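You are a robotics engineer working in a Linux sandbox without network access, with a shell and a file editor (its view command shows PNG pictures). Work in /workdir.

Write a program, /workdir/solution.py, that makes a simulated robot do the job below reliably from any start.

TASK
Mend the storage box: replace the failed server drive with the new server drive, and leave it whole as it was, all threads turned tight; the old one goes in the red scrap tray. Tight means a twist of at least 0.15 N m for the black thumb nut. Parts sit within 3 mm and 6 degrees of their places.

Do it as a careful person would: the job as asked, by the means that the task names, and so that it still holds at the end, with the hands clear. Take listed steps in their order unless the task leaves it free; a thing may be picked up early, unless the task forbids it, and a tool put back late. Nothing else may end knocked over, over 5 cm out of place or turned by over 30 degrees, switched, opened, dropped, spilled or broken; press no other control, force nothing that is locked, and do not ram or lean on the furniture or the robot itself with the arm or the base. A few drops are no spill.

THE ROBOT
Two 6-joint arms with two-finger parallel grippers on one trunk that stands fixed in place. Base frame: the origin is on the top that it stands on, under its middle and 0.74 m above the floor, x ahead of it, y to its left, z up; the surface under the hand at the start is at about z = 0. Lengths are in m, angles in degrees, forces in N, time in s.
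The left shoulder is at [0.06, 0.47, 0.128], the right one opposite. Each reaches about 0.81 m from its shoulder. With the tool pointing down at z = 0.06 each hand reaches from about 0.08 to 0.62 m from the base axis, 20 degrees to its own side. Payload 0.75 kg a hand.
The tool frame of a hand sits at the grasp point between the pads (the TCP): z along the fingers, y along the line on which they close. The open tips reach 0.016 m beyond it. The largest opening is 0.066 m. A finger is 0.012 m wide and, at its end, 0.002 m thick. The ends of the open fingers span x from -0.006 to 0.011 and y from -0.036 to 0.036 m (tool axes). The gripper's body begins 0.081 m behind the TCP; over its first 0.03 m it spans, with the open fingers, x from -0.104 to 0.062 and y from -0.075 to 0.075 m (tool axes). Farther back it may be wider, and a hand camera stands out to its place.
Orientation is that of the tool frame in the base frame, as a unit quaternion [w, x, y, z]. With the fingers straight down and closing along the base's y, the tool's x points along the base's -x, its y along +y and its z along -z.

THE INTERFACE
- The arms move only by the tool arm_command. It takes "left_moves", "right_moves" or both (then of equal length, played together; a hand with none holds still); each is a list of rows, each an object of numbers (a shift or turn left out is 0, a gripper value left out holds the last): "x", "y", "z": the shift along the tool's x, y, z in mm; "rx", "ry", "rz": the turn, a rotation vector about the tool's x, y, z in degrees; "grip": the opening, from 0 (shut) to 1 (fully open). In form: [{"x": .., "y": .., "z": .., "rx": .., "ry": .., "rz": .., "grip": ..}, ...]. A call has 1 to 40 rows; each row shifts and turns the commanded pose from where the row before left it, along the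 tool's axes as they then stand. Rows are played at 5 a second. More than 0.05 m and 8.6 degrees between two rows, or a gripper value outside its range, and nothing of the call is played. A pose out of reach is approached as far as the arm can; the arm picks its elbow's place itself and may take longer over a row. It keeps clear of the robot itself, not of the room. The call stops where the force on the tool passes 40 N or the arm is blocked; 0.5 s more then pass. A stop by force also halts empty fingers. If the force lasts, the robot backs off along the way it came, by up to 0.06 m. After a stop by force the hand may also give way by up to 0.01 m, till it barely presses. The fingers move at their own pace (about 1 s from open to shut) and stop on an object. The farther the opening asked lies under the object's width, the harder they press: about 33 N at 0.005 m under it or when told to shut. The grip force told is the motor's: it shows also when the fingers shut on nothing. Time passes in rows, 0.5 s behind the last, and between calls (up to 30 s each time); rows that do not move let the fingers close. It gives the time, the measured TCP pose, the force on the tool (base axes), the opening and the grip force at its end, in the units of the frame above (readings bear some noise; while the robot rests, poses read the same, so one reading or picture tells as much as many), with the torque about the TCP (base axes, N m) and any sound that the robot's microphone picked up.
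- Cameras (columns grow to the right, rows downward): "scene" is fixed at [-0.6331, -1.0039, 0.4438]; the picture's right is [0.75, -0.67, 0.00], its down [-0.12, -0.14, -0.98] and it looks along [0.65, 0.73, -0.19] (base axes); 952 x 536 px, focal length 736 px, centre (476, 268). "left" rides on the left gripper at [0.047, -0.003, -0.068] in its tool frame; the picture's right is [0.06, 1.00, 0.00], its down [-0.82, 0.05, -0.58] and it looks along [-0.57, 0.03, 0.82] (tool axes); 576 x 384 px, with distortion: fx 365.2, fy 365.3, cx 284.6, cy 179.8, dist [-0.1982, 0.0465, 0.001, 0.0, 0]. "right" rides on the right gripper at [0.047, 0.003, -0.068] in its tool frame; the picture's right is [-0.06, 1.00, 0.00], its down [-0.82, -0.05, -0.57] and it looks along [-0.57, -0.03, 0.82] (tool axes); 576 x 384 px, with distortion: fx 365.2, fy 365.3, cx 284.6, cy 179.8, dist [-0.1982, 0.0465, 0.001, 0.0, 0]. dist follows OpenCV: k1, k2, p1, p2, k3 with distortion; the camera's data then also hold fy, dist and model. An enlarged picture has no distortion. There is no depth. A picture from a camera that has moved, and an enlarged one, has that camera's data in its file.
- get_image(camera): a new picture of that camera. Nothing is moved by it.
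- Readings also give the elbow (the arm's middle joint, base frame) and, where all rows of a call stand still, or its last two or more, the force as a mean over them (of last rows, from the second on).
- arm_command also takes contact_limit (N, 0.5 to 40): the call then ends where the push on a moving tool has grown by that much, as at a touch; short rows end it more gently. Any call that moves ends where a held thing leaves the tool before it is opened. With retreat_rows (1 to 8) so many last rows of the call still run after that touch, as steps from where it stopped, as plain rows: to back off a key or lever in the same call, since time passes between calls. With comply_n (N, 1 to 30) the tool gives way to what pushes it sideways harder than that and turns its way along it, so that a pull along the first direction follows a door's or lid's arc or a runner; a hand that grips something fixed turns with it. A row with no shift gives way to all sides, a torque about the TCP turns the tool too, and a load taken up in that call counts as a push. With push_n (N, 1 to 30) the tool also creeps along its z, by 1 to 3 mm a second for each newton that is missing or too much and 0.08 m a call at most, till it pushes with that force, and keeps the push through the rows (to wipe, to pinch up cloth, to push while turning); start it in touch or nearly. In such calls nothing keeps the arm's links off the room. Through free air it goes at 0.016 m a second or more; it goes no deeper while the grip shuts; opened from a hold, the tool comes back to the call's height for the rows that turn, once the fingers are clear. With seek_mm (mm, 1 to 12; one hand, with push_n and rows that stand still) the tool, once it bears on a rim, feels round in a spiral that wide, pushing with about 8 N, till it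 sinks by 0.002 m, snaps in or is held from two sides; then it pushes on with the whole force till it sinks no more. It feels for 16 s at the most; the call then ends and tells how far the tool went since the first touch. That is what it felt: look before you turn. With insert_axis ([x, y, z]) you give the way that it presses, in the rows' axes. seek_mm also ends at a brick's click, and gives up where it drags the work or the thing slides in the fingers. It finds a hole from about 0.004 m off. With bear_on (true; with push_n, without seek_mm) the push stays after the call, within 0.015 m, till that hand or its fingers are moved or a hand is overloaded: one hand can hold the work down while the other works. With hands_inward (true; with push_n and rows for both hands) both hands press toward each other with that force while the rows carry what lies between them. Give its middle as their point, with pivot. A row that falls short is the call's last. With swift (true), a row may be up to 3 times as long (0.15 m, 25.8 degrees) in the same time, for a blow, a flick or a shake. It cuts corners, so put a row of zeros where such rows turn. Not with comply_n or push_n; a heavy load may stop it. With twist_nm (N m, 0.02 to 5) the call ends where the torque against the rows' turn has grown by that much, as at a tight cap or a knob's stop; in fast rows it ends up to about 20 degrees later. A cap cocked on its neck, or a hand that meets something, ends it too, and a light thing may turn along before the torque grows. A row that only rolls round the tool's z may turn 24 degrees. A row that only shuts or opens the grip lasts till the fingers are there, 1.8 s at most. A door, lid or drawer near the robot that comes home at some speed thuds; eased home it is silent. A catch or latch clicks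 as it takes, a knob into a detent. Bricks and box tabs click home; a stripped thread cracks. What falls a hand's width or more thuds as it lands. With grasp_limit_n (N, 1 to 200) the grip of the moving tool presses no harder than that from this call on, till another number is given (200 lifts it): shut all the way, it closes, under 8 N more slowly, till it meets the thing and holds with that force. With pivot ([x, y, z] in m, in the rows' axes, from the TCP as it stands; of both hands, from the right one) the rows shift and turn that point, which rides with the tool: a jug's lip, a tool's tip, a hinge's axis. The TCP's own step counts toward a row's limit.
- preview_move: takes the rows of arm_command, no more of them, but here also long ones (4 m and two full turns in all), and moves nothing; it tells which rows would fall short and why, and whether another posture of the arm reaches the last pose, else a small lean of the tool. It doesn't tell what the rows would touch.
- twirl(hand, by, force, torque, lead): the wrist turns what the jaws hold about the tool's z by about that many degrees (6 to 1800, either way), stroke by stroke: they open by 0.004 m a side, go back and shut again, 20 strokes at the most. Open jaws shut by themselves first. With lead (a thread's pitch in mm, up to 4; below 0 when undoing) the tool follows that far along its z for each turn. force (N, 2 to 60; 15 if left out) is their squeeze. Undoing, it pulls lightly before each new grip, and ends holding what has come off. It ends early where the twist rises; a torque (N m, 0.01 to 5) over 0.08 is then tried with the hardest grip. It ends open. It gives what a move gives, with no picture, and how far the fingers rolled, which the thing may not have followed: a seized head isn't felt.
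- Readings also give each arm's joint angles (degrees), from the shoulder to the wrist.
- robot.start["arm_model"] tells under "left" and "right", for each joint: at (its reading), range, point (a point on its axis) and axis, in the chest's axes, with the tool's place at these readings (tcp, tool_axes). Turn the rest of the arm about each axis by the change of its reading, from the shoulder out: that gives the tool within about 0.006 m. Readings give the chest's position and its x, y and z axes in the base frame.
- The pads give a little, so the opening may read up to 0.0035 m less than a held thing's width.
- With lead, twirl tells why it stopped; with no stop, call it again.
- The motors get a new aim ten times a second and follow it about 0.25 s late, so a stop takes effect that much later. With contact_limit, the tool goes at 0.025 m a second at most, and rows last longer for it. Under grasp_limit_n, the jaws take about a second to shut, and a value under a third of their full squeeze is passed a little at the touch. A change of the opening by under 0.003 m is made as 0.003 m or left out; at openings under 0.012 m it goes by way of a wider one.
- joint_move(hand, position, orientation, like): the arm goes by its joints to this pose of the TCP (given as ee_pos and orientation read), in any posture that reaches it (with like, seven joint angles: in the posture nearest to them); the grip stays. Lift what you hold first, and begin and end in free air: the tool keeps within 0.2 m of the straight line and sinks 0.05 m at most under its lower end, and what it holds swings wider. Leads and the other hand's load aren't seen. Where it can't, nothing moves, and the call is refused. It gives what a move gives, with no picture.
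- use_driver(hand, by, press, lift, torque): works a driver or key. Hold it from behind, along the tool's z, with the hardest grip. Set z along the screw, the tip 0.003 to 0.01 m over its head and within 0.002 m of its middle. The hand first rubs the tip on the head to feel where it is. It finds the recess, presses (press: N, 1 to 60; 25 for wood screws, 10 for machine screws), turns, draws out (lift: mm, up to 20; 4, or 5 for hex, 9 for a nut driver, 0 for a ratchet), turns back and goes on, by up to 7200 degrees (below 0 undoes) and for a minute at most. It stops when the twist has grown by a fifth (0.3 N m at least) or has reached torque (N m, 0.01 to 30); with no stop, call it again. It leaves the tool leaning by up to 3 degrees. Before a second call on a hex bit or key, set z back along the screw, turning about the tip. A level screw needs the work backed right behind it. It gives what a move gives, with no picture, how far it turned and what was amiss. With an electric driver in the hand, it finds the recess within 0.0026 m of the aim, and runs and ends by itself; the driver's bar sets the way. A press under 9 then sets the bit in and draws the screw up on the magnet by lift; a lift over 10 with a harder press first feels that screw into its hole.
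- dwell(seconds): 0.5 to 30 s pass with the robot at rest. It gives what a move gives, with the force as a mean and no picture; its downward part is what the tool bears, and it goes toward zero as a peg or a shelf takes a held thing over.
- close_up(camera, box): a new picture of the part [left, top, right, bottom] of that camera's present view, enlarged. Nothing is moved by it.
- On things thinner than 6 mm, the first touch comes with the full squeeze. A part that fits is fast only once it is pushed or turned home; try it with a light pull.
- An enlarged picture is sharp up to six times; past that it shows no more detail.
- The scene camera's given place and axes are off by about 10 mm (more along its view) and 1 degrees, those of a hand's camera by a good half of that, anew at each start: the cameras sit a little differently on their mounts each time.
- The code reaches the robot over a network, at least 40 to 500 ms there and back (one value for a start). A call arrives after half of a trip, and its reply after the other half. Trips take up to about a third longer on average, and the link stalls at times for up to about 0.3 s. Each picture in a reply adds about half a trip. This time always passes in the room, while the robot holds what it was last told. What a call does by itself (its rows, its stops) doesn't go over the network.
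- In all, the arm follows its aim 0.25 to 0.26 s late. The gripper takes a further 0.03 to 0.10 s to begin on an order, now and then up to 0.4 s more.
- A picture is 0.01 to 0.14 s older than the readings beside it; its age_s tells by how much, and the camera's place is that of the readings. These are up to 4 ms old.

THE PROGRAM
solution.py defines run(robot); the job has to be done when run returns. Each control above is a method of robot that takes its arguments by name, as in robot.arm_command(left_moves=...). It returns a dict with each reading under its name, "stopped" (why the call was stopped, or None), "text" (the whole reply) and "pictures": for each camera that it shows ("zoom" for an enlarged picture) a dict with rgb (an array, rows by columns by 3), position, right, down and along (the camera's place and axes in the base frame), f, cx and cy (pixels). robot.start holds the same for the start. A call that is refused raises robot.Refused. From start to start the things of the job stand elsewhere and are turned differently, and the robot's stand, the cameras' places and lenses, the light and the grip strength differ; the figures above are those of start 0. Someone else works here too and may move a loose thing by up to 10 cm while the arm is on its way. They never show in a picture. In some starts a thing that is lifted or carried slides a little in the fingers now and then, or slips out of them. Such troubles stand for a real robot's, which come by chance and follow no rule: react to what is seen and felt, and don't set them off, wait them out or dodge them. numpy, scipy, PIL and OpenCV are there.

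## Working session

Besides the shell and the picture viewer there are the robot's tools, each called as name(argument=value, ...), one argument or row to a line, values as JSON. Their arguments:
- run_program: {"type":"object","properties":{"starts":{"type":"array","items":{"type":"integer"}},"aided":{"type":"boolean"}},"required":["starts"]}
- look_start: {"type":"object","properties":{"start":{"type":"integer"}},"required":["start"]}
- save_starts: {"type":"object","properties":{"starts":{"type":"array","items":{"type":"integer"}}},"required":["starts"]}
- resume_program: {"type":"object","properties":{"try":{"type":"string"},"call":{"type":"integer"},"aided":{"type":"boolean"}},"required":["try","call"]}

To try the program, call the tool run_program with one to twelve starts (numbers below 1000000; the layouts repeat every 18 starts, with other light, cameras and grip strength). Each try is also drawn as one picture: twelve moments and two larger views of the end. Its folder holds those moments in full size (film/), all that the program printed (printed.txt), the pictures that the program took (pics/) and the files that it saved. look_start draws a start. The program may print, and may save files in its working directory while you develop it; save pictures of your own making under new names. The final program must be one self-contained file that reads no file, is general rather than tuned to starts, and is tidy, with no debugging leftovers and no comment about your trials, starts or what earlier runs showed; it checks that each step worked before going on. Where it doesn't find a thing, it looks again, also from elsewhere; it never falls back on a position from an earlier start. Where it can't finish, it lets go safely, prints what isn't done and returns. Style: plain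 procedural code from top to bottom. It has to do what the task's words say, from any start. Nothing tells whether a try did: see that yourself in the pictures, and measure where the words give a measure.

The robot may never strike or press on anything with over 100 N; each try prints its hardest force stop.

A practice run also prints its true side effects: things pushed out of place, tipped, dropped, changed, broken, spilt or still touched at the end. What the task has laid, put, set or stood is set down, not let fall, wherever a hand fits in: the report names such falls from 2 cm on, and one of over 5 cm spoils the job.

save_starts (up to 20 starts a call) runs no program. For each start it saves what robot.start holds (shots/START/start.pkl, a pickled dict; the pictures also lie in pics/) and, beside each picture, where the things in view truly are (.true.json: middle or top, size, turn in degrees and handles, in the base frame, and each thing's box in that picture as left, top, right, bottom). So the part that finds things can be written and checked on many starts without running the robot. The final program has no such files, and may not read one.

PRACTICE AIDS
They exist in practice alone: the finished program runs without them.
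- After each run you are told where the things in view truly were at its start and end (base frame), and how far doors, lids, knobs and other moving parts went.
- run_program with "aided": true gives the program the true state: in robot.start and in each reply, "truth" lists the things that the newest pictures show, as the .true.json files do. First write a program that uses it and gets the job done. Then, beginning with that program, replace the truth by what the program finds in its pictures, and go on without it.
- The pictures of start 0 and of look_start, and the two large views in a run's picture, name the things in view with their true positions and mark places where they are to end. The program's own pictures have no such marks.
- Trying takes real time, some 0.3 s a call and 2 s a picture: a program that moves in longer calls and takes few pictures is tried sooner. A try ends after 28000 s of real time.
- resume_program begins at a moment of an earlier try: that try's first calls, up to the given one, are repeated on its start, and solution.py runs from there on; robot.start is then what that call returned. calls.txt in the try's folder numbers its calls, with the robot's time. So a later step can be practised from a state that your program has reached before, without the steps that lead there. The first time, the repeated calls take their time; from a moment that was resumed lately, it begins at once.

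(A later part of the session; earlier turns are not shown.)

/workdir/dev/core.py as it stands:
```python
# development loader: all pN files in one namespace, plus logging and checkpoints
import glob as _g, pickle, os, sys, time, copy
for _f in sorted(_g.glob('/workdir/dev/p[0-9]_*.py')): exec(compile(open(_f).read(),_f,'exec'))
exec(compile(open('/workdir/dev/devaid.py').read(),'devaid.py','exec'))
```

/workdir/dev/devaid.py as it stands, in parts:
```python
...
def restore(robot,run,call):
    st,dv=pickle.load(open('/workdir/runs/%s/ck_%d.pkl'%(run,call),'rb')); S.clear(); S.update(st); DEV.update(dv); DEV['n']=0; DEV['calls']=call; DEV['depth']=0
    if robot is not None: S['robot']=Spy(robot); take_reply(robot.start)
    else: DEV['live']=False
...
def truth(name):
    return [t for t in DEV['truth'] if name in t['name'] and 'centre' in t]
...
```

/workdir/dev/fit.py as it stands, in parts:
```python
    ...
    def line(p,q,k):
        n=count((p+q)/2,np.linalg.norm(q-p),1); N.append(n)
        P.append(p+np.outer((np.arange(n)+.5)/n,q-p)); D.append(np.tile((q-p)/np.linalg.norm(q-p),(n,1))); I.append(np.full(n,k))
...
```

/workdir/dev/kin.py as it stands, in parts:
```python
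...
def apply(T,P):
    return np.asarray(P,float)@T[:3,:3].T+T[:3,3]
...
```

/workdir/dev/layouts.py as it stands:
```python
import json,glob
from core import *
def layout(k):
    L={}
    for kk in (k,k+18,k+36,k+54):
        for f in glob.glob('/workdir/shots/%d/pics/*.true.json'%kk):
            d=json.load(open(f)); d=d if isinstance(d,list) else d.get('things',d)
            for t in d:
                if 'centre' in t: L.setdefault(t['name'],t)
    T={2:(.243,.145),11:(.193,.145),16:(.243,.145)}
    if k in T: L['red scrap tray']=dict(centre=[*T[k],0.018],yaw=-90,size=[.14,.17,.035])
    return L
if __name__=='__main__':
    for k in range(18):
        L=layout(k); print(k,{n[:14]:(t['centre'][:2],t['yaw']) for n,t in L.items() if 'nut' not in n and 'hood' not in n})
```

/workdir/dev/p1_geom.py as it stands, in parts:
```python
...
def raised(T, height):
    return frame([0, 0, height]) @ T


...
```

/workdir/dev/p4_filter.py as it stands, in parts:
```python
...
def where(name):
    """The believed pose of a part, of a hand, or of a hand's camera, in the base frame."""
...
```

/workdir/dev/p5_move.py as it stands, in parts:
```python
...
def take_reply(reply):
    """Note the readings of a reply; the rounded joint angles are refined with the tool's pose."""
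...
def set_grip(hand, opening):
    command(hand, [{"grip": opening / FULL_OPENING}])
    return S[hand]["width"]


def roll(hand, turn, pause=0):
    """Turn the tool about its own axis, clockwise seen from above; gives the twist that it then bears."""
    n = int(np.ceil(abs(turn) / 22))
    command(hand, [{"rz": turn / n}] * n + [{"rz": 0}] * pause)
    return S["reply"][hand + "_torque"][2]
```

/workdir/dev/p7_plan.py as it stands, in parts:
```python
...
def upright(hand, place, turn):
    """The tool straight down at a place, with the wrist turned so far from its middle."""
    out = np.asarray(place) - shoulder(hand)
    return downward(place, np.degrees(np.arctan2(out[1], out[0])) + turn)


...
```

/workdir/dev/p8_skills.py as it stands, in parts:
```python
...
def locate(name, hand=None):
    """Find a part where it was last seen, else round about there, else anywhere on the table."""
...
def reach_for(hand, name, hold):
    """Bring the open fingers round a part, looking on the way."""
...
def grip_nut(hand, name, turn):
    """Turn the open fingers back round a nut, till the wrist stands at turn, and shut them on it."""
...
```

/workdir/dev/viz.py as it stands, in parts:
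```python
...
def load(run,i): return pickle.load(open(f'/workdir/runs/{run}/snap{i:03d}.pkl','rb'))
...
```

```bash
cd /workdir/dev; cat p8_skills.py; python3 layouts.py
```

```text
# ---------------------------------------------------------------- looking

def survey(shift=0.0):
    """Take pictures all over the table from high above it."""
    pics = []
    for hand in SIDE:
        for k, (x, y) in enumerate(((0.26 - shift, 0.46), (0.38, 0.22 + shift), (0.16 + shift, 0.1))):
            for turn in (-135, -45, 45, 135)[::(-1)**k]:
                swing(hand, [upright(hand, [x, y * SIDE[hand], 0.32], turn + 600 * shift)], FULL_OPENING)
                pics.append(picture(hand))
        swing(hand, [rest_pose(hand)])
    return pics


def middle_of(name):
    """The middle of a part's upper half, and the distance from which it fits well into a picture."""
    corners = lattice(assembly(name), 1)
    low, high = corners.min(0), corners.max(0)
    return apply(where(name), low + (high - low) * [0.5, 0.5, 0.75]), 0.16 + 0.4 * (high - low)[:2].max()


def look_at(hand, name, earlier=(), faces=0):
    """A picture of a part from where the hand sees most of it, and from another side than the earlier pictures.

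    With faces, views along the part's x are preferred: they show the drives' labels.
    """
    if not riders(OTHER[hand]):
        park(OTHER[hand])
    target, distance = middle_of(name)
    sides = [unit(inv(pic["eye"])[:3, 3] - target) for pic in earlier if pic["hand"] == hand]

    def worth(T):
        side = unit((T @ S[hand]["mount"])[:3, 3] - target)
        new = min([0.8] + [np.linalg.norm(side - other) for other in sides])
        return edges_from(hand, T, name) * new * (1 + faces * (side @ where(name)[:3, 0])**2)

    poses = viewpoints(hand, target, distance, (-15, 5, 25))
    if not poses:
        return []
    travel(hand, max(poses, key=worth), FULL_OPENING)
    return [picture(hand)]


def nearer_hands(name):
    return sorted(SIDE, key=lambda hand: np.linalg.norm(where(name)[:3, 3] - shoulder(hand)))


def locate(name, hand=None):
    """Find a part where it was last seen, else round about there, else anywhere on the table."""
    hand = hand or nearer_hands(name)[0]
    seated = S["parts"][name]["owner"] == "chassis"
    name = "chassis" if seated else name
    loosen(name, [3, 3, 0.2, 0.1, 0.1, 2])
    pics = []
    for looker in (hand, hand, OTHER[hand]):
        new = look_at(looker, name, pics)
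        pics += new
        if new and (see(new[0], name, 0.72) or len(pics) > 1 and identify(name, pics, (0,))):
            return
    for looker in SIDE:
        park(looker)
    if not identify(name, pics + survey(), (0,)):
        raise Trouble("the %s can't be found" % name)


def watch(hand, name):
    """Bring the other hand to where it sees both the box and the part that is held over it, from the side."""
    other, target = OTHER[hand], apply(where("chassis"), [0, 0, 0.14])

    def worth(T):
        across = abs(unit((T @ S[other]["mount"])[:3, 3] - target) @ where("chassis")[:3, 1])
        return edges_from(other, T, name) * edges_from(other, T, "chassis")**0.5 * (0.3 + across)

    poses = viewpoints(other, target, 0.27, (10, 25, 40, 55))
    if poses:
        travel(other, max(poses, key=worth), FULL_OPENING)
    return [hand] + [other] * bool(poses)


def check_hold(name, hands):
    """Measure anew how a part sits in the fingers; the cameras of these hands look at it, and at the box if it is near."""
    hand = S["parts"][name]["owner"]
    pics = [picture(looker) for looker in hands]
    near = np.linalg.norm(where(name)[:2, 3] - where("chassis")[:2, 3]) < 0.12
    before = best = (-1, S["x"], S["P"])
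    for slip, trust in ((0.7, 1), (4, 0.96)):
        S["x"], S["P"] = before[1].copy(), before[2].copy()
        give(name, hand, slip)
        matched = trust * sum(found["count"] for found in [see(pic, name, 0.6) for pic in pics] if found)
        if matched > best[0]:
            best = (matched, S["x"], S["P"])
    S["x"], S["P"] = best[1:]
    loosen("chassis", [0.4, 0.4, 0, 0, 0, 0.15])
    for pic in pics if near else ():
        see(pic, "chassis", 0.6)


def give(name, hand, slip):
    """Allow for a held part having slid in the plane of the pads, and turned about the line between them."""
    k, T = S["block"][name], S["parts"][name]["pose"]
    ways = np.array([offset(T, nudge(e) @ T) for e in np.diag([1, 0.1, 1, 0.15, 1.5, 0.15]) * 0.01]) * 100 * slip
    S["P"][np.ix_(k, k)] += ways.T @ ways


# ---------------------------------------------------------------- taking and setting down

def carrying(name, pose):
    """The tool pose that puts a held part at a pose."""
    return pose @ inv(S["parts"][name]["pose"] @ nudge(value(name)))


def reach_for(hand, name, hold):
    """Bring the open fingers round a part, looking on the way."""
    def grasp(height=0.0):
        return raised(where(name) @ hold, height)

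    park(OTHER[hand])
    seated = S["parts"][name]["owner"] == "chassis"
    travel(hand, lifted(hand, grasp(), grasp()[2, 3] + 0.05), GRIP[name]["opening"])
    for height in (0.022, 0):
        pic = picture(hand)
        loosen("chassis" if seated else name, [1, 1, 0, 0, 0, 0.5])
        if not any([seated and see(pic, "chassis"), see(pic, name)]):
            raise Trouble("the %s isn't where it was" % name)
        line(hand, grasp(height), 8)
        settle(hand, lambda: grasp(height), [1, 1, 2 if height else 1, 0.7, 0.7, 1], tries=5)
    see(picture(hand), name)


def close_on(hand, name):
    width = set_grip(hand, 0)
    if abs(width - GRIP[name]["width"]) > 0.004:
        set_grip(hand, GRIP[name]["opening"])
        raise Trouble("the fingers didn't close on the " + name)


def pick(hand, name, hold):
    """Take a part and lift it clear of where it was."""
    seated = S["parts"][name]["owner"] == "chassis"
    reach_for(hand, name, hold)
    close_on(hand, name)
    hand_to(name, hand, [0.4, 0.4, 0.4, 0.4, 0.4, 0.4])
    start, lift = where(hand), GRIP[name]["lift"] if seated else 0.04
    for height in (0.015, lift):
        line(hand, raised(start, height), 5)
        if S["reply"][hand + "_contact_force"][2] < -20:
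            raise Trouble("the %s doesn't come free" % name)
    check_hold(name, [hand])


def let_go(hand, name, owner=None):
    """Open the fingers and draw them straight up off a part."""
    hand_to(name, owner, [0.7, 0.7, 1, 0.5, 0.5, 0.5])
    set_grip(hand, GRIP[name]["opening"])
    line(hand, lifted(hand, where(hand), where(hand)[2, 3] + 0.045), 8)


def set_down(hand, name, pose):
    travel(hand, carrying(name, raised(pose, 0.04)))
    check_hold(name, [hand])
    line(hand, carrying(name, raised(pose, 0.008)), 8)
    settle(hand, lambda: carrying(name, raised(pose, 0.008)), [3, 3, 1.5, 0.8, 0.8, 3], tries=4)
    line(hand, carrying(name, raised(pose, -0.0015)), 3, free=False, contact_limit=12)
    let_go(hand, name)
    put(name, flat(*where(name)[:2, 3], heading(where(name)), pose[2, 3]), [1.5, 1.5, 0.5, 0.2, 0.2, 1])
    see(picture(hand), name)


def lay_aside(hand, name, goals=()):
    set_down(hand, name, free_spot(hand, name, goals))


def fetch(name, goals):
    """Take a part with a hand that reaches one of the goals(), if need be by way of the table; gives hand and goal."""
    for _ in range(2):
        choice = choose_grasp(name, where(name), goals())
        locate(name, choice and choice[0])
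        choice = choose_grasp(name, where(name), goals())
        if choice:
            pick(choice[0], name, choice[1])
            return choice[0], choice[2]
        choice = choose_grasp(name, where(name))
        if not choice:
            break
        pick(choice[0], name, choice[1])
        lay_aside(choice[0], name, goals())
    raise Trouble("the %s is out of reach" % name)


def seat_of(name, height=0.0):
    return where("chassis") @ raised(S["seat"][name], height)


def off_seat(name):
    """How far a part lies from its seat."""
    return offset(seat_of(name), where(name))


def feel_about(hand, T, force, width):
    """Lean on what lies under the tool pose T and rub to and fro, so that a hole finds its rod."""
    out = unit((T[:3, 3] - shoulder(hand)) * [1, 1, 0])
    side, lean = np.cross([0, 0, 1], out), leaning_on(hand, [0, 0, -force])
    path = [readings_for(hand, T), readings_for(hand, T) + lean]
    for k in range(1, 33):
        shift = min(1, k / 8) * np.sin(k * np.pi / 2) * out + np.interp(k, [0, 8, 24, 32], [0, 1, -1, 0]) * side
        path.append(readings_for(hand, frame(width * shift) @ T) + lean)
    play(hand, path, free=False)


# ---------------------------------------------------------------- the steps of the job

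def take_off(name):
    """Lift the hood, the fan bridge or the clamp bar off the rods and lay it on the table."""
    hand, _ = fetch(name, tuple)
    lay_aside(hand, name)


def put_on(name):
    """Thread the clamp bar, the fan bridge or the hood onto the rods and let it down to its seat."""
    hand, _ = fetch(name, lambda: [seat_of(name)])
    tips, holes = ON_RODS[name], [[s * ROD, 0, 0.155 - S["seat"][name][2, 3] - ON_RODS[name]] for s in BOTH]

    def over(height):
        return carrying(name, seat_of(name, height))

    def sunk():
        return 0.155 - apply(inv(where("chassis")) @ where(name), holes)[:, 2].max()

    travel(hand, over(GRIP[name]["lift"]))
    lookers = watch(hand, name)
    check_hold(name, lookers)
    settle(hand, lambda: over(GRIP[name]["lift"]), [2, 2, 5, 1, 1, 0.7], tries=4)
    for attempt in range(6):
        line(hand, over(tips + 0.005), 6, free=False)
        check_hold(name, lookers)
        settle(hand, lambda: over(tips + 0.003), [0.8, 0.8, 1.5, 0.6, 0.4, 0.3], tries=6)
        feel_about(hand, over(tips), 2.5 + 0.3 * attempt, 0.002 + 0.0004 * attempt)
        line(hand, over(tips - 0.003), 2, free=False)
        check_hold(name, lookers)
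        if sunk() > 0.0015:
            break
    else:
        line(hand, over(GRIP[name]["lift"]), 6, free=False)
        park(OTHER[hand])
        raise Trouble("the %s doesn't go onto the rods" % name)
    line(hand, over(-0.001), 3, free=False, contact_limit=12)
    let_go(hand, name, "chassis")
    confirm_seat(name, lookers)


def confirm_seat(name, lookers):
    """Check that a part has come home, and from then on take it to sit squarely there."""
    loosen(name, [1, 1, 2, 1, 1, 0.5])
    loosen("chassis", [1, 1, 0, 0, 0, 0.4])
    for pic in [picture(looker) for looker in lookers]:
        see(pic, "chassis")
        see(pic, name)
    miss = off_seat(name)
    if np.linalg.norm(miss[:3]) > 2.5 or np.abs(miss[3:]).max() > 2:
        raise Trouble("the %s isn't in its place" % name)
    put(name, S["seat"][name], SEATED, "chassis")


def grip_nut(hand, name, turn):
    """Turn the open fingers back round a nut, till the wrist stands at turn, and shut them on it."""
    def grasp():
        return upright(hand, apply(where(name), [0, 0, GRIP[name]["height"]]), turn)

    set_grip(hand, 0.036)
    roll(hand, S[hand]["q"][5] * SIDE[hand] - readings_for(hand, grasp())[5] * SIDE[hand])
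    settle(hand, grasp, [0.8, 0.8, 1, 0.6, 0.6, 6], tries=5)
    close_on(hand, name)


def turn_nut(hand, name, turn, pause=0):
    twist = roll(hand, turn, pause)
    part = S["parts"][name]
    part["pose"] = raised(part["pose"], -PITCH * turn / 360)
    part["pose"][2, 3] = np.clip(part["pose"][2, 3], 0.151, 0.156)
    if abs(S[hand]["width"] - GRIP[name]["width"]) > 0.004:
        raise Trouble("the fingers have come off the " + name)
    return twist


def comes_off(hand):
    """Pull lightly at a nut, again and again; one that its thread still holds is left as it was."""
    start, q = where(hand), S[hand]["q"]
    for force in (2, 2, 3, 3, 3):
        rise = gap(where(hand), start)[2] / 1000
        play(hand, [readings_for(hand, raised(start, rise + 0.0015)) + leaning_on(hand, [0, 0, force])], free=False)
        trace('pull', force, gap(where(hand), start)[:3], S["reply"][hand + "_contact_force"])
        if gap(where(hand), start)[2] > 3.5:
            return True
    play(hand, [q], free=False)
    return False


def unscrew(name):
    """Undo a thumb nut and lay it on the table."""
    choice = choose_grasp(name, where(name))
    if not choice:
        raise Trouble("the %s is out of reach" % name)
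    hand = choice[0]
    locate(name, hand)
    reach_for(hand, name, inv(where(name)) @ upright(hand, apply(where(name), [0, 0, GRIP[name]["height"]]), -STROKE / 2))
    for stroke in range(16):
        grip_nut(hand, name, -STROKE / 2)
        turn_nut(hand, name, -STROKE)
        if S["parts"][name]["pose"][2, 3] > 0.1545 and comes_off(hand):
            break
    else:
        raise Trouble("the %s doesn't come off" % name)
    put(name, inv(raised(downward(ORIGIN, 0), GRIP[name]["height"])), [1, 0.3, 1, 0.5, 0.5, 0], hand)
    line(hand, raised(where(hand), GRIP[name]["lift"]), 5)
    lay_aside(hand, name)


def start_nut(name):
    """Set a thumb nut on its rod and turn it till the thread holds it; gives the hand that is still on it."""
    hand, _ = fetch(name, lambda: [seat_of(name) @ flat(0, 0, yaw) for yaw in range(0, 360, 60)])

    def over(height):
        T = upright(hand, seat_of(name, 0.006 + height)[:3, 3], STROKE / 2)
        return frame(-T[:3, :3] @ (inv(where(hand)) @ where(name))[:3, 3]) @ T

    travel(hand, over(0.02))
    for attempt in range(5):
        check_hold(name, [hand])
        line(hand, over(0.004), 5)
        settle(hand, lambda: over(0.003), [0.6, 0.6, 1.5, 0.6, 0.6, 6], tries=6)
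        line(hand, over(0), free=False)
        play(hand, [readings_for(hand, over(-0.0005)) + leaning_on(hand, [0, 0, -3])], free=False)
        trace('nut down', off_seat(name), S["reply"][hand + "_contact_force"])
        if attempt:
            feel_about(hand, over(-0.0005), 3, 0.001 + 0.0005 * attempt)
        roll(hand, STROKE)
        if not comes_off(hand):
            put(name, raised(S["seat"][name], 0.0045), SEATED, "chassis")
            return hand
        line(hand, raised(where(hand), 0.012), 5)
        swing(hand, [over(0.015)])
    raise Trouble("the %s doesn't take the thread" % name)


def screw_on(name):
    """Put a thumb nut on its rod and turn it till it is tight."""
    hand = start_nut(name)
    running = []
    for stroke in range(12):
        grip_nut(hand, name, STROKE / 2)
        turned, over_running = 0, 0
        while turned < STROKE:
            step = 100 if S["parts"][name]["pose"][2, 3] > 0.1522 else 30 if over_running < 0.06 else 10
            step = min(step, STROKE - turned)
            twist, turned = turn_nut(hand, name, step, 2), turned + step
            running += [twist] * (len(running) < 9)
            over_running = twist - np.median(running)
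            trace('twist %s %d %d %.2f %.2f w %.4f' % (name, stroke, turned, twist, over_running, S[hand]["width"]))
            if over_running > 0.22:
                set_grip(hand, GRIP[name]["opening"])
                line(hand, raised(where(hand), 0.04), 8)
                return confirm_seat(name, [hand])
    raise Trouble("the %s doesn't get tight" % name)


def find_failed_drive():
    """Tell the bay of the drive with the red stripe, and which way the drives' labels face."""
    pics, stripe = [], [[0, y, 0.1] for y in np.linspace(-0.025, 0.025, 9)]
    for hand in nearer_hands("chassis") * 3:
        for pic in look_at(hand, "chassis", pics, 20 * bool(pics)):
            see(pic, "chassis")
            pics.append(dict(pic, eye=inv(where(hand + " camera"))))
        red = [count_colour(pics, apply(where(bay), stripe), "red")[1].sum() for bay in BAYS]
        label = dark_share(BAYS[0], -1, pics) - dark_share(BAYS[-1], 1, pics)
        trace('red', red, 'label', label)
        if sorted(red)[-1] > 6 + 2 * sorted(red)[-2] and abs(label) > 0.25:
            break
    else:
        raise Trouble("the failed drive can't be told from the others")
    for bay in BAYS:
        S["seat"][bay] = SEAT[bay] @ flat(0, 0, 180 * (label < 0))
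        put(bay, S["seat"][bay], SEATED, "chassis")
    bay = BAYS[int(np.argmax(red))]
    del S["parts"][bay]
    S["seat"]["old drive"] = S["seat"]["new drive"] = S["seat"][bay]
    put("old drive", S["seat"][bay], SEATED, "chassis")


def scrap_old_drive():
    """Pull the failed drive and stand it in the tray."""
    def spots():
        return [where("tray") @ flat(x, y, yaw, 0.004)
                for x, y in ((0, 0), (-0.02, -0.035), (-0.02, 0.035), (0.02, -0.035), (0.02, 0.035)) for yaw in range(0, 360, 45)]

    locate("tray")
    hand, spot = fetch("old drive", spots)
    spot = inv(where("tray")) @ spot
    travel(hand, carrying("old drive", where("tray") @ raised(spot, 0.05)))
    if not see(picture(hand), "tray", 0.6):
        raise Trouble("the tray isn't where it was")
    set_down(hand, "old drive", where("tray") @ spot)


def fit_new_drive():
    """Slide the new drive into the empty bay and press it home."""
    name = "new drive"
    hand, _ = fetch(name, lambda: [seat_of(name)])

    def over(height):
        return carrying(name, seat_of(name, height))

    travel(hand, over(GRIP[name]["lift"]))
    lookers = watch(hand, name)
    for height in (GRIP[name]["lift"], 0.065):
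        line(hand, over(height), 8)
        check_hold(name, lookers)
        settle(hand, lambda: over(height), [1, 1, 4, 0.7, 0.7, 1], [0, 0, 0.1], tries=5)
    S["heard"] = ""
    line(hand, over(0.002), 5, free=False, contact_limit=12)
    for force in (12, 18, 24, 30):
        play(hand, [readings_for(hand, over(0)) + leaning_on(hand, [0, 0, -force])] * 3, free=False)
        trace('push', force, off_seat(name), S["reply"][hand + "_contact_force"], S["heard"])
        if S["heard"]:
            break
    line(hand, over(0), free=False)
    let_go(hand, name, "chassis")
    confirm_seat(name, lookers)
0 {'storage box ch': ([0.154, 0.017], -76.0), 'new server dri': ([0.158, -0.245], -90.0), 'red scrap tray': ([0.193, 0.245], -90.0), 'leaflet': ([0.457, -0.28], -93.0)}
1 {'storage box ch': ([0.199, -0.046], -81.0), 'new server dri': ([0.158, -0.245], -90.0), 'red scrap tray': ([0.193, 0.245], -90.0), 'leaflet': ([0.51, -0.297], -104.0)}
2 {'storage box ch': ([0.211, -0.114], -58.0), 'new server dri': ([0.208, -0.345], -90.0), 'leaflet': ([0.574, -0.297], -111.0), 'red scrap tray': ([0.243, 0.145], -90)}
3 {'storage box ch': ([0.113, 0.199], -82.0), 'new server dri': ([0.258, -0.045], -90.0), 'red scrap tray': ([0.33, 0.337], -89.0), 'leaflet': ([0.461, -0.166], -75.0)}
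4 {'storage box ch': ([0.222, -0.031], -152.0), 'new server dri': ([0.158, -0.245], -90.0), 'red scrap tray': ([0.193, 0.245], -90.0), 'leaflet': ([0.562, -0.26], -77.0)}
5 {'storage box ch': ([0.161, -0.027], -82.0), 'new server dri': ([0.258, -0.195], -90.0), 'red scrap tray': ([0.36, 0.135], -180.0), 'leaflet': ([0.494, -0.255], -76.0)}
6 {'storage box ch': ([0.146, -0.011], -74.0), 'new server dri': ([0.108, -0.245], -90.0), 'red scrap tray': ([0.143, 0.245], -90.0), 'leaflet': ([0.396, -0.327], -98.0)}
7 {'storage box ch': ([0.182, 0.002], -46.0), 'new server dri': ([0.258, -0.145], -90.0), 'red scrap tray': ([0.334, 0.23], -98.0), 'leaflet': ([0.519, -0.181], -71.0)}
8 {'storage box ch': ([0.248, -0.067], -63.0), 'new server dri': ([0.258, -0.245], -90.0), 'red scrap tray': ([0.293, 0.245], -90.0), 'leaflet': ([0.612, -0.269], -81.0)}
9 {'storage box ch': ([0.216, -0.059], -107.0), 'new server dri': ([0.158, -0.295], -90.0), 'leaflet': ([0.606, -0.254], -89.0), 'red scrap tray': ([0.193, 0.195], -90.0)}
10 {'storage box ch': ([0.186, -0.027], -88.0), 'new server dri': ([0.108, -0.295], -90.0), 'red scrap tray': ([0.143, 0.195], -90.0), 'leaflet': ([0.316, -0.486], -84.0)}
11 {'storage box ch': ([0.153, -0.178], -48.0), 'new server dri': ([0.158, -0.345], -90.0), 'leaflet': ([0.544, -0.352], -104.0), 'red scrap tray': ([0.193, 0.145], -90)}
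12 {'storage box ch': ([0.183, -0.048], -67.0), 'new server dri': ([0.258, -0.245], -90.0), 'red scrap tray': ([0.293, 0.245], -90.0), 'leaflet': ([0.509, -0.315], -98.0)}
13 {'storage box ch': ([0.279, -0.038], -116.0), 'new server dri': ([0.208, -0.195], -90.0), 'red scrap tray': ([0.265, 0.187], 82.0), 'leaflet': ([0.589, -0.172], -86.0)}
14 {'storage box ch': ([0.278, -0.048], -98.0), 'new server dri': ([0.158, -0.195], -90.0), 'red scrap tray': ([0.237, 0.192], 2.0), 'leaflet': ([0.548, -0.227], -106.0)}
15 {'storage box ch': ([0.224, -0.052], -116.0), 'new server dri': ([0.258, -0.245], -90.0), 'red scrap tray': ([0.293, 0.245], -90.0), 'leaflet': ([0.538, -0.4], -104.0)}
16 {'storage box ch': ([0.276, -0.109], -123.0), 'new server dri': ([0.208, -0.345], -90.0), 'leaflet': ([0.589, -0.359], -84.0), 'red scrap tray': ([0.243, 0.145], -90)}
17 {'storage box ch': ([0.193, -0.048], -111.0), 'new server dri': ([0.108, -0.245], -90.0), 'leaflet': ([0.453, -0.325], -99.0), 'red scrap tray': ([0.143, 0.245], -90.0)}
```

```bash
cd /workdir; ls runs | tail -12; ls runs/033_start3 | head -50; cat dev/t_map.py dev/t_ease.py; python3 dev/t_map.py 033_start3:80 033_start7:334
```

```text
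032_start0
032_start1
032_start3
032_start4
032_start5
032_start7
033_start0
033_start1
033_start3
033_start4
033_start5
033_start7
calls.txt
ck_13.pkl
ck_78.pkl
ck_80.pkl
ck_84.pkl
ck_87.pkl
film.png
fit001.jpg
fit002.jpg
fit003.jpg
fit004.jpg
fit005.jpg
fit006.jpg
fit007.jpg
fit008.jpg
fit009.jpg
fit010.jpg
fit011.jpg
fit012.jpg
fit013.jpg
fit014.jpg
fit015.jpg
fit016.jpg
fit020.jpg
fit021.jpg
fit022.jpg
fit025.jpg
fit026.jpg
fit027.jpg
fit028.jpg
fit029.jpg
fit030.jpg
fit031.jpg
fit032.jpg
fit033.jpg
fit034.jpg
pic001.pkl
pic002.pkl
pic003.pkl
pic004.pkl
pic005.pkl
pic006.pkl
pic007.pkl
pic008.pkl
pic009.pkl
pic010.pkl
pic011.pkl
pic012.pkl
pic013.pkl
pic014.pkl
# usage: t_map.py run:call ...
import sys; sys.path.insert(0,'/workdir/dev')
from core import *
def mapimg(extra=None):
    m=terrain(0); im=cv2.applyColorMap(np.clip(m/0.28*255,0,255).astype(np.uint8),cv2.COLORMAP_JET); im[m==0]=(230,230,230)
    im=cv2.resize(im,None,fx=2,fy=2,interpolation=0)
    px=lambda p:tuple(int(a) for a in np.round((np.asarray(p)[:2]-AREA[0])/CELL*2))
    for h in SIDE:
        for r in (0.26,0.56): cv2.circle(im,px(shoulder(h)),int(r/CELL*2),(0,0,0),1)
    if extra: extra(im,px)
    return im[::-1].copy()
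if __name__=='__main__':
    ims=[]
    for a in sys.argv[1:]:
        run,call=a.split(':'); restore(None,run,int(call)); ims.append(mapimg()); cv2.putText(ims[-1],a,(100,20),0,0.5,(0,0,0))
    cv2.imwrite('/workdir/pics/a.png',np.hstack(ims))
import sys; sys.path.insert(0,'/workdir/dev')
from core import *
run,call=sys.argv[1].split(':'); restore(None,run,int(call)); name=sys.argv[2]; maps=obstacles(name)
for tag,pose in [('here',where(name))]+([('seat',seat_of(name))] if name in S['seat'] else []):
  for hand in SIDE:
    for hold,lean in holds(name):
        T=pose@hold; ib=abs(pose[2,3]-0.002)>0.01; q=inverse(hand,T); r=room(hand,q,maps[int(ib)]); k=r.argmin()
        if margin(hand,T)>-5: print(tag,hand,brief(hold),'margin %.0f lifted %.0f room %.0f'%(margin(hand,T),margin(hand,raised(T,GRIP[name]['lift'] if ib else .04)),r.min()*1000), GRIPPER_POINTS[k]*1000 if k<len(GRIPPER_POINTS) else 'forearm')
```

View /workdir/pics/a.png

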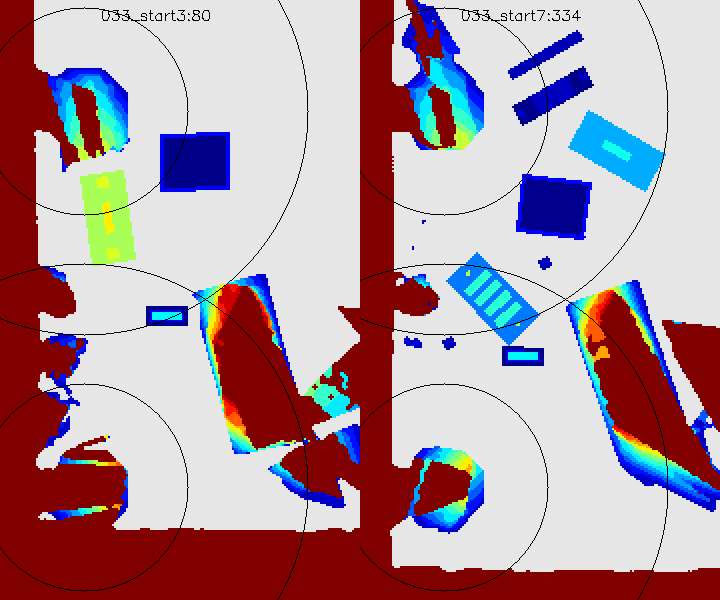

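```bash
cd /workdir; ls shots/3/pics
```

```text
000_left.json
000_left.png
000_left.true.json
000_right.json
000_right.png
000_right.true.json
000_scene.json
000_scene.png
000_scene.true.json
```

View /workdir/shots/3/pics/000_scene.png

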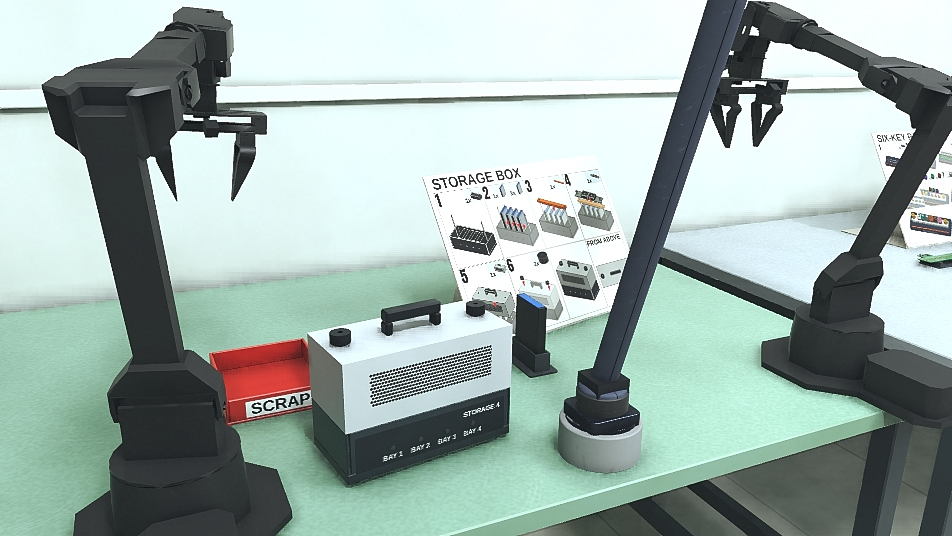

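```bash
cd /workdir; cat shots/3/pics/000_scene.json | head -c 900; echo; python3 dev/t_ease.py 033_start3:80 'left nut' | head -14; cat dev/sh.py
```

```text
{"position": [-0.6599, 0.4736, 0.4912], "right": [-0.4166, -0.9091, 0.0], "down": [-0.2697, 0.1236, -0.955], "along": [0.8682, -0.3979, -0.2967], "f": 736.3, "cx": 476.0, "cy": 268.0, "age_s": 0.022}
here left (0 0 20 y180 t0) margin 26 lifted 26 room -54 [ 80.   0. -55.]
here left (0 0 20 y-150 t0) margin 26 lifted 26 room -54 [ 52.5  25.  -55. ]
here left (0 0 20 y-120 t0) margin 26 lifted 26 room -74 [ 25.  75. -35.]
here left (0 0 20 y-90 t0) margin 26 lifted 26 room -104 [15. 55. -5.]
here left (0 0 20 y-60 t0) margin 26 lifted 26 room -104 [-17.  55.  -5.]
here left (0 0 20 y-30 t0) margin 26 lifted 26 room -74 [-25.  75. -35.]
here left (0 0 20 y-0 t0) margin -2 lifted -2 room -28 [-104.    0.  -81.]
here left (0 0 20 y30 t0) margin 14 lifted 14 room -28 [-104.  -75.  -81.]
here left (0 0 20 y60 t0) margin 26 lifted 26 room -74 [-25. -75. -35.]
here left (0 0 20 y90 t0) margin 26 lifted 26 room -104 [-17. -55.  -5.]
here left (0 0 20 y120 t0) margin 26 lifted 26 room -104 [ 15. -55.  -5.]
here left (0 0 20 y150 t0) margin 26 lifted 26 room -74 [ 25. -75. -35.]
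seat left (0 0 20 y180 t0) margin 26 lifted 26 room -54 [ 80.   0. -55.]
seat left (0 0 20 y-150 t0) margin 26 lifted 26 room -54 [ 52.5  25.  -55. ]
# usage: sh.py run n1,n2,... [cols] [scale] [gamma]   (fit overlays if n has an f suffix)
import sys
from core import *
from viz import mosaic
run=sys.argv[1]; L=sys.argv[2].split(','); cols=int(sys.argv[3]) if len(sys.argv)>3 else 3; sc=float(sys.argv[4]) if len(sys.argv)>4 else 1; g=float(sys.argv[5]) if len(sys.argv)>5 else 1
ims=[]
for n in L:
    if n.endswith('f'): im=cv2.imread('/workdir/runs/%s/fit%03d.jpg'%(run,int(n[:-1])))[:,:,::-1]
    elif n.endswith('m'): im=cv2.imread(sorted(__import__('glob').glob('/workdir/runs/%s/film/*'%run))[int(n[:-1])])[:,:,::-1]; im=cv2.resize(im,(576,int(576*im.shape[0]/im.shape[1])))
    else: im=loadpic(run,int(n))['rgb']
    ims.append((255*(im/255.)**g).astype(np.uint8))
mosaic(ims,cols,sc=sc,labels=L)
```

```bash
cd /workdir/runs; for r in 033_start0 033_start1 033_start4 033_start5; do echo == $r; grep -E "twist|> pick .* nut|pull" $r/trace.txt | awk '/twist/{printf "%s:%s:%s ", $4,$5,$6; next} /pick/{print ""; print $0; next} {next}'; echo; done | cut -c1-900
```

```text
== 033_start0

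   > pick left left nut (0 0 20 y180 t0) #533
0:100:0.06 0:200:0.09 0:300:0.09 1:100:0.08 1:200:0.05 1:300:0.05 2:100:0.08 2:200:0.08 2:300:0.09 3:100:0.06 3:200:0.11 3:300:0.08 4:100:0.09 4:200:0.08 4:300:0.07 5:30:0.09 5:60:0.06 5:90:0.09 5:120:0.11 5:150:0.07 5:180:0.07 5:210:0.08 5:240:0.05 5:270:0.06 5:300:0.09 6:30:0.10 6:60:0.10 6:90:0.13 6:120:0.10 6:150:0.09 6:180:0.13 6:210:0.19 6:220:0.17 6:230:0.12 6:260:0.25 6:270:0.34 
   > pick right right nut (0 0 20 y-90 t0) #636
0:100:0.07 0:200:0.10 0:300:0.11 1:100:0.03 1:200:0.07 1:300:0.04 2:100:0.11 2:200:0.09 2:300:0.11 3:100:0.10 3:200:0.09 3:300:0.06 4:100:0.10 4:200:0.12 4:300:0.08 5:30:0.10 5:60:0.09 5:90:0.10 5:120:0.11 5:150:0.15 5:160:0.11 5:190:0.13 5:220:0.11 5:250:0.23 5:260:0.21 5:270:0.25 5:280:0.25 5:290:0.28 5:300:0.29 6:30:0.29 6:40:0.32 
== 033_start1

   > pick left left nut (0 0 20 y120 t0) #586
0:100:0.05 0:200:0.09 0:300:0.07 1:100:0.10 1:200:0.11 1:300:0.11 2:100:0.08 2:200:0.10 2:300:0.08 3:100:0.06 3:200:0.10 3:300:0.08 4:100:0.09 4:200:0.11 4:300:0.07 5:30:0.08 5:60:0.11 5:90:0.09 5:120:0.07 5:150:0.05 5:180:0.09 5:210:0.04 5:240:0.08 5:270:0.12 5:300:0.08 6:30:0.09 6:60:0.13 6:90:0.06 6:120:0.10 6:150:0.08 6:180:0.14 6:210:0.17 6:220:0.19 6:230:0.23 6:240:0.27 6:250:0.43 
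   > pick right right nut (0 0 20 y180 t0) #698
0:100:0.10 0:200:0.06 0:300:0.10 1:100:0.10 1:200:0.08 1:300:0.09 2:100:0.11 2:200:0.09 2:300:0.08 3:100:0.12 3:200:0.09 3:300:0.08 4:100:0.07 4:200:0.07 4:300:0.12 5:30:0.10 5:60:0.12 5:90:0.17 5:100:0.11 5:130:0.13 5:160:0.08 5:190:0.10 5:220:0.10 5:250:0.09 5:280:0.22 5:290:0.18 5:300:0.18 6:30:0.29 6:40:0.31 6:50:0.32 
== 033_start4

   > pick left left nut (0 0 20 y180 t0) #557
0:100:0.12 0:200:0.13 0:300:0.10 1:100:0.09 1:200:0.07 1:300:0.09 2:100:0.13 2:200:0.07 2:300:0.06 3:100:0.06 3:200:0.05 3:300:0.09 4:100:0.10 4:200:0.08 4:300:0.09 5:30:0.11 5:60:0.13 5:90:0.10 5:120:0.10 5:150:0.11 5:180:0.06 5:210:0.09 5:240:0.07 5:270:0.09 5:300:0.06 6:30:0.07 6:60:0.12 6:90:0.12 6:120:0.12 6:150:0.08 6:180:0.14 6:210:0.15 6:220:0.14 6:250:0.21 6:260:0.24 6:270:0.27 6:280:0.38 
   > pick right right nut (0 0 20 y180 t0) #665
0:100:0.10 0:200:0.06 0:300:0.06 1:100:0.09 1:200:0.06 1:300:0.07 2:100:0.10 2:200:0.04 2:300:0.06 3:100:0.09 3:200:0.13 3:300:0.07 4:100:0.12 4:200:0.07 4:300:0.08 5:30:0.11 5:60:0.13 5:70:0.08 5:100:0.10 5:130:0.12 5:140:0.09 5:170:0.13 5:180:0.09 5:210:0.15 5:220:0.16 5:230:0.18 5:240:0.16 5:250:0.25 5:260:0.21 5:270:0.25 5:280:0.29 
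== 033_start5

   > pick left left nut (0 0 20 y180 t0) #536
0:100:0.09 0:200:0.08 0:300:0.12 1:100:0.08 1:200:0.08 1:300:0.07 2:100:0.08 2:200:0.06 2:300:0.09 3:100:0.08 3:200:0.06 3:300:0.07 4:100:0.03 4:200:0.08 4:300:0.09 5:30:0.09 5:60:0.06 5:90:0.06 5:120:0.06 5:150:0.09 5:180:0.02 5:210:0.07 5:240:0.11 5:270:0.03 5:300:0.05 6:30:0.05 6:60:0.07 6:90:0.08 6:120:0.07 6:150:0.12 6:180:0.09 6:210:0.14 6:220:0.15 6:230:0.25 6:240:0.24 6:250:0.17 6:260:0.10 6:290:0.36 
   > pick right right nut (0 0 20 y180 t0) #642
0:100:0.10 0:200:0.10 0:300:0.11 1:100:0.10 1:200:0.03 1:300:0.11 2:100:0.10 2:200:0.10 2:300:0.08 3:100:0.11 3:200:0.11 3:300:0.11 4:100:0.12 4:200:0.10 4:300:0.10 5:30:0.09 5:60:0.11 5:90:0.11 5:120:0.12 5:150:0.13 5:180:0.15 5:210:0.20 5:220:0.23 5:230:0.17 5:240:0.20 5:250:0.24 5:260:0.25 5:270:0.25 5:280:0.31 5:290:0.26 5:300:0.34 
```

```bash
cd /workdir; ls runs/033_start0/ck_* runs/033_start4/ck_*; python3 -c "
import json
for t in json.load(open('shots/0/pics/000_scene.true.json')) if isinstance(json.load(open('shots/0/pics/000_scene.true.json')),list) else json.load(open('shots/0/pics/000_scene.true.json')).values(): print(str(t)[:1500])
" | head -20; cat dev/core.py dev/ed.py
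```

```text
runs/033_start0/ck_13.pkl
runs/033_start0/ck_158.pkl
runs/033_start0/ck_245.pkl
runs/033_start0/ck_273.pkl
runs/033_start0/ck_300.pkl
runs/033_start0/ck_328.pkl
runs/033_start0/ck_78.pkl
runs/033_start4/ck_13.pkl
runs/033_start4/ck_171.pkl
runs/033_start4/ck_271.pkl
runs/033_start4/ck_297.pkl
runs/033_start4/ck_327.pkl
runs/033_start4/ck_356.pkl
runs/033_start4/ck_79.pkl
0.0
[{'name': 'storage box chassis', 'centre': [0.154, 0.017, 0.079], 'size': [0.22, 0.104, 0.157], 'yaw': -76.0, 'tilt': 0, 'foot_top_z': [0.0, 0.157], 'box': [366, 341, 482, 396]}, {'name': 'storage box hood', 'centre': [0.154, 0.017, 0.125], 'size': [0.22, 0.104, 0.112], 'yaw': -76.0, 'tilt': 0, 'foot_top_z': [0.068, 0.181], 'box': [350, 277, 483, 359]}, {'name': 'new server drive', 'centre': [0.158, -0.245, 0.054], 'size': [0.015, 0.07, 0.1], 'yaw': -90.0, 'tilt': 0, 'foot_top_z': [0.004, 0.104], 'box': [501, 350, 540, 407]}, {'name': 'black thumb nut', 'centre': [0.132, 0.105, 0.158], 'size': [0.024, 0.024, 0.015], 'yaw': -76.0, 'tilt': 0, 'foot_top_z': [0.151, 0.166], 'box': [370, 281, 384, 291]}, {'name': 'black thumb nut', 'centre': [0.176, -0.07, 0.158], 'size': [0.024, 0.024, 0.015], 'yaw': -76.0, 'tilt': 0, 'foot_top_z': [0.151, 0.166], 'box': [450, 294, 464, 305]}, {'name': 'red scrap tray', 'centre': [0.193, 0.245, 0.018], 'size': [0.14, 0.17, 0.035], 'yaw': -90.0, 'tilt': 0, 'foot_top_z': [0.0, 0.035], 'box': [310, 326, 335, 353]}, {'name': 'leaflet', 'centre': [0.457, -0.28, 0.133], 'size': [0.42, 0.193, 0.265], 'yaw': -93.0, 'tilt': 0, 'foot_top_z': [0.0, 0.265], 'box': [535, 224, 790, 433]}]
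# development loader: all pN files in one namespace, plus logging and checkpoints
import glob as _g, pickle, os, sys, time, copy
for _f in sorted(_g.glob('/workdir/dev/p[0-9]_*.py')): exec(compile(open(_f).read(),_f,'exec'))
exec(compile(open('/workdir/dev/devaid.py').read(),'devaid.py','exec'))
def sub(p,a,b):
    p='/workdir/dev/'+p; s=open(p).read(); assert s.count(a)==1,(p,a,s.count(a)); open(p,'w').write(s.replace(a,b))
def cut(p,a,b,new):
    p='/workdir/dev/'+p; s=open(p).read(); assert s.count(a)==1,(p,a,s.count(a)); i=s.index(a); j=s.index(b,i) if b else len(s); open(p,'w').write(s[:i]+new+s[j:])
```

```bash
cd /workdir; cat > solution.py <<'E'
import sys; sys.path.insert(0,'/workdir/dev')
from core import *
def nyaw(hand,name):
    S['robot'].get_image(camera=hand)
    c=where(name)[:3,3]; t=truth('thumb')
    t=min(t,key=lambda t:np.linalg.norm(t['centre']-c)); return t['yaw'],t['centre'][2]
def tw(hand,n=3):
    return np.mean([take_reply(S['robot'].dwell(seconds=0.5))[hand+'_torque'][2] for _ in range(n)])
def onto(hand,name,turn):
    reach_for(hand, name, inv(where(name)) @ upright(hand, apply(where(name), [0, 0, GRIP[name]["height"]]), turn)); grip_nut(hand,name,turn)
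def off(hand,name):
    set_grip(hand,0.04); line(hand, raised(where(hand), 0.05), 8)
def ramp(hand,name,steps,stop=None):
    out=[]; y0=nyaw(hand,name)[0]; tot=0; acc=0
    for s in steps:
        t=(roll(hand,s,2)+2*tw(hand,2))/3; tot+=s
        y,z=nyaw(hand,name); acc+=(y0-y+180)%360-180; y0=y
        out.append('%d/%d:%.2f'%(tot,acc,t))
        if stop and t>stop: break
    print(name,' '.join(out),'z',z)
def run(robot):
    restore(robot,'033_start0',78)
    L,R='left nut','right nut'
    und=[-5,-5]+[-10]*8+[-20]*4+[-40]*3
    locate(L,'left')
    onto('left',L,-150); ramp('left',L,und); off('left',L)
    onto('right',R,-150); ramp('right',R,und); off('right',R)
    onto('left',L,150); ramp('left',L,[40]*3+[20]*2+[10]*16,0.36); off('left',L)
    onto('right',R,150); ramp('right',R,[40]*3+[20]*2+[10]*16,0.36); off('right',R)
    onto('left',L,-150); ramp('left',L,und[:12]); off('left',L)
    onto('right',R,-150); ramp('right',R,und[:12]); off('right',R)
E
```

```text
(no output)
```

resume_program(
  try="033_start0",
  call=78,
  aided=true,
)

```text
start 0: the program ran to its end; ended at 851 s after 506 calls; force stops 0; side effects: none; picture: runs/034_start0/film.png
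truly, at the start (base frame, m): storage box chassis middle [0.154, 0.017, 0.079], turned -76.0 degrees; storage box hood middle [0.154, 0.017, 0.125], turned -76.0 degrees; new server drive middle [0.158, -0.245, 0.054], turned -90.0 degrees; black thumb nut middle [0.132, 0.105, 0.158], turned -76.0 degrees; black thumb nut middle [0.176, -0.07, 0.158], turned -76.0 degrees; red scrap tray middle [0.193, 0.245, 0.018], turned -90.0 degrees; leaflet middle [0.457, -0.28, 0.133], turned -93.0 degrees
truly, at the end (base frame, m): storage box chassis middle [0.154, 0.017, 0.079], turned -76.0 degrees; storage box hood middle [0.153, 0.017, 0.125], turned -76.0 degrees; new server drive middle [0.158, -0.245, 0.054], turned -90.0 degrees; black thumb nut middle [0.132, 0.105, 0.159], turned 37.0 degrees; black thumb nut middle [0.176, -0.07, 0.159], turned 27.0 degrees; leaflet middle [0.457, -0.28, 0.133], turned -93.0 degrees; red scrap tray middle [0.193, 0.245, 0.018], turned -90.0 degrees
left nut -5/-5:-0.11 -10/-11:-0.09 -20/-21:-0.09 -30/-32:-0.09 -40/-42:-0.10 -50/-52:-0.10 -60/-62:-0.11 -70/-72:-0.09 -80/-83:-0.12 -90/-93:-0.09 -110/-113:-0.08 -130/-133:-0.10 -150/-153:-0.08 -170/-174:-0.09 -210/-214:-0.10 -250/-254:-0.09 -290/-294:-0.07 z 0.159
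right nut -5/-4:-0.11 -10/-9:-0.09 -20/-19:-0.09 -30/-29:-0.11 -40/-40:-0.08 -50/-49:-0.10 -60/-59:-0.11 -70/-69:-0.08 -80/-79:-0.07 -90/-89:-0.11 -110/-109:-0.11 -130/-129:-0.10 -150/-149:-0.10 -170/-169:-0.10 -210/-209:-0.11 -250/-250:-0.09 -290/-289:-0.10 z 0.159
left nut 40/39:0.07 80/79:0.07 120/118:0.07 140/138:0.09 160/158:0.09 170/168:0.09 180/178:0.08 190/188:0.02 200/197:0.07 210/207:0.05 220/217:0.04 230/226:0.02 240/236:0.07 250/246:0.08 260/253:0.06 270/262:0.03 280/272:0.06 290/281:0.06 300/291:0.05 310/301:0.05 320/311:0.04 z 0.158
right nut 40/39:0.10 80/80:0.11 120/120:0.10 140/140:0.12 160/160:0.12 170/170:0.11 180/181:0.12 190/191:0.10 200/201:0.09 210/211:0.12 220/221:0.13 230/231:0.13 240/241:0.14 250/251:0.14 260/261:0.18 270/271:0.17 280/281:0.17 290/291:0.16 300/301:0.19 310/311:0.15 320/321:0.17 z 0.158
left nut -5/-5:-0.10 -10/-10:-0.11 -20/-20:-0.11 -30/-30:-0.08 -40/-40:-0.09 -50/-50:-0.09 -60/-60:-0.10 -70/-70:-0.09 -80/-80:-0.10 -90/-90:-0.07 -110/-110:-0.08 -130/-130:-0.05 z 0.159
right nut -5/-5:-0.13 -10/-11:-0.14 -20/-21:-0.11 -30/-32:-0.13 -40/-42:-0.16 -50/-52:-0.11 -60/-63:-0.12 -70/-73:-0.11 -80/-84:-0.13 -90/-95:-0.10 -110/-115:-0.09 -130/-135:-0.09 z 0.159
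```

```bash
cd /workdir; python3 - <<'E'
s=open('solution.py').read()
s=s[:s.index("    und=")]+'''    und=[-5,-5]+[-10]*8+[-20]*3
    locate(L,'left'); t=time.time()
    onto('left',L,150); ramp('left',L,[20]*2+[10]*24,0.40); off('left',L)
    onto('right',R,150); ramp('right',R,[20]+[10]*26,0.40); off('right',R)
    onto('left',L,150); ramp('left',L,[3]*4+[10]*3,0.40); grip_nut('left',L,-150); ramp('left',L,und); off('left',L)
    onto('right',R,-150); ramp('right',R,und); off('right',R); print(time.time()-t)
'''
open('solution.py','w').write(s)
E
```

```text
(no output)
```

resume_program(
  try="033_start0",
  call=78,
  aided=true,
)

```text
start 0: the program crashed; ended at 591 s after 307 calls; force stops 0; side effects: none; picture: runs/035_start0/film.png
truly, at the start (base frame, m): storage box chassis middle [0.154, 0.017, 0.079], turned -76.0 degrees; storage box hood middle [0.154, 0.017, 0.125], turned -76.0 degrees; new server drive middle [0.158, -0.245, 0.054], turned -90.0 degrees; black thumb nut middle [0.132, 0.105, 0.158], turned -76.0 degrees; black thumb nut middle [0.176, -0.07, 0.158], turned -76.0 degrees; red scrap tray middle [0.193, 0.245, 0.018], turned -90.0 degrees; leaflet middle [0.457, -0.28, 0.133], turned -93.0 degrees
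truly, at the end (base frame, m): storage box chassis middle [0.151, 0.014, 0.079], turned -73.0 degrees; storage box hood middle [0.15, 0.014, 0.124], turned -73.0 degrees; new server drive middle [0.158, -0.245, 0.054], turned -90.0 degrees; black thumb nut middle [0.125, 0.1, 0.158], turned 70.0 degrees; black thumb nut middle [0.177, -0.072, 0.158], turned 122.0 degrees; red scrap tray middle [0.193, 0.245, 0.018], turned -90.0 degrees; leaflet middle [0.457, -0.28, 0.133], turned -93.0 degrees
left nut 20/19:0.11 40/40:0.16 50/50:0.12 60/60:0.17 70/70:0.14 80/80:0.19 90/91:0.19 100/101:0.18 110/111:0.19 120/121:0.20 130/131:0.24 140/141:0.25 150/151:0.23 160/161:0.23 170/171:0.30 180/181:0.32 190/190:0.33 200/198:0.31 210/200:0.26 220/205:0.30 230/211:0.22 240/211:0.23 250/212:0.37 260/222:0.44 z 0.158
right nut 20/14:0.15 30/24:0.20 40/33:0.20 50/43:0.23 60/53:0.26 70/62:0.27 80/71:0.28 90/81:0.30 100/90:0.36 110/100:0.35 120/109:0.33 130/118:0.35 140/122:0.36 150/122:0.28 160/131:0.34 170/140:0.38 180/147:0.29 190/147:0.24 200/148:0.35 210/157:0.39 220/165:0.45 z 0.158
left nut 3/0:0.33 6/1:0.31 9/1:0.31 12/1:0.31 22/1:0.19 32/1:0.13 42/2:0.40 z 0.158
Traceback (most recent call last):
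  File "solution.py", line 28, in run
    onto('left',L,150); ramp('left',L,[3]*4+[10]*3,0.40); grip_nut('left',L,-150); ramp('left',L,und); off('left',L)
                                                                                   ~~~~^^^^^^^^^^^^^^
  File "solution.py", line 16, in ramp
    t=(roll(hand,s,2)+2*tw(hand,2))/3; tot+=s
       ~~~~^^^^^^^^^^
  File "/workdir/dev/p5_move.py", line 166, in roll
    command(hand, [{"rz": turn / n}] * n + [{"rz": 0}] * pause)
    ~~~~~~~^^^^^^^^^^^^^^^^^^^^^^^^^^^^^^^^^^^^^^^^^^^^^^^^^^^^
  File "/workdir/dev/p5_move.py", line 81, in command
    raise Trouble("the %s arm was stopped: %s" % (hand, stopped))
core.Trouble: the left arm was stopped: stopped in row 3 (left hand): the held thing left the tool; the commanded pose is now the measured one
```

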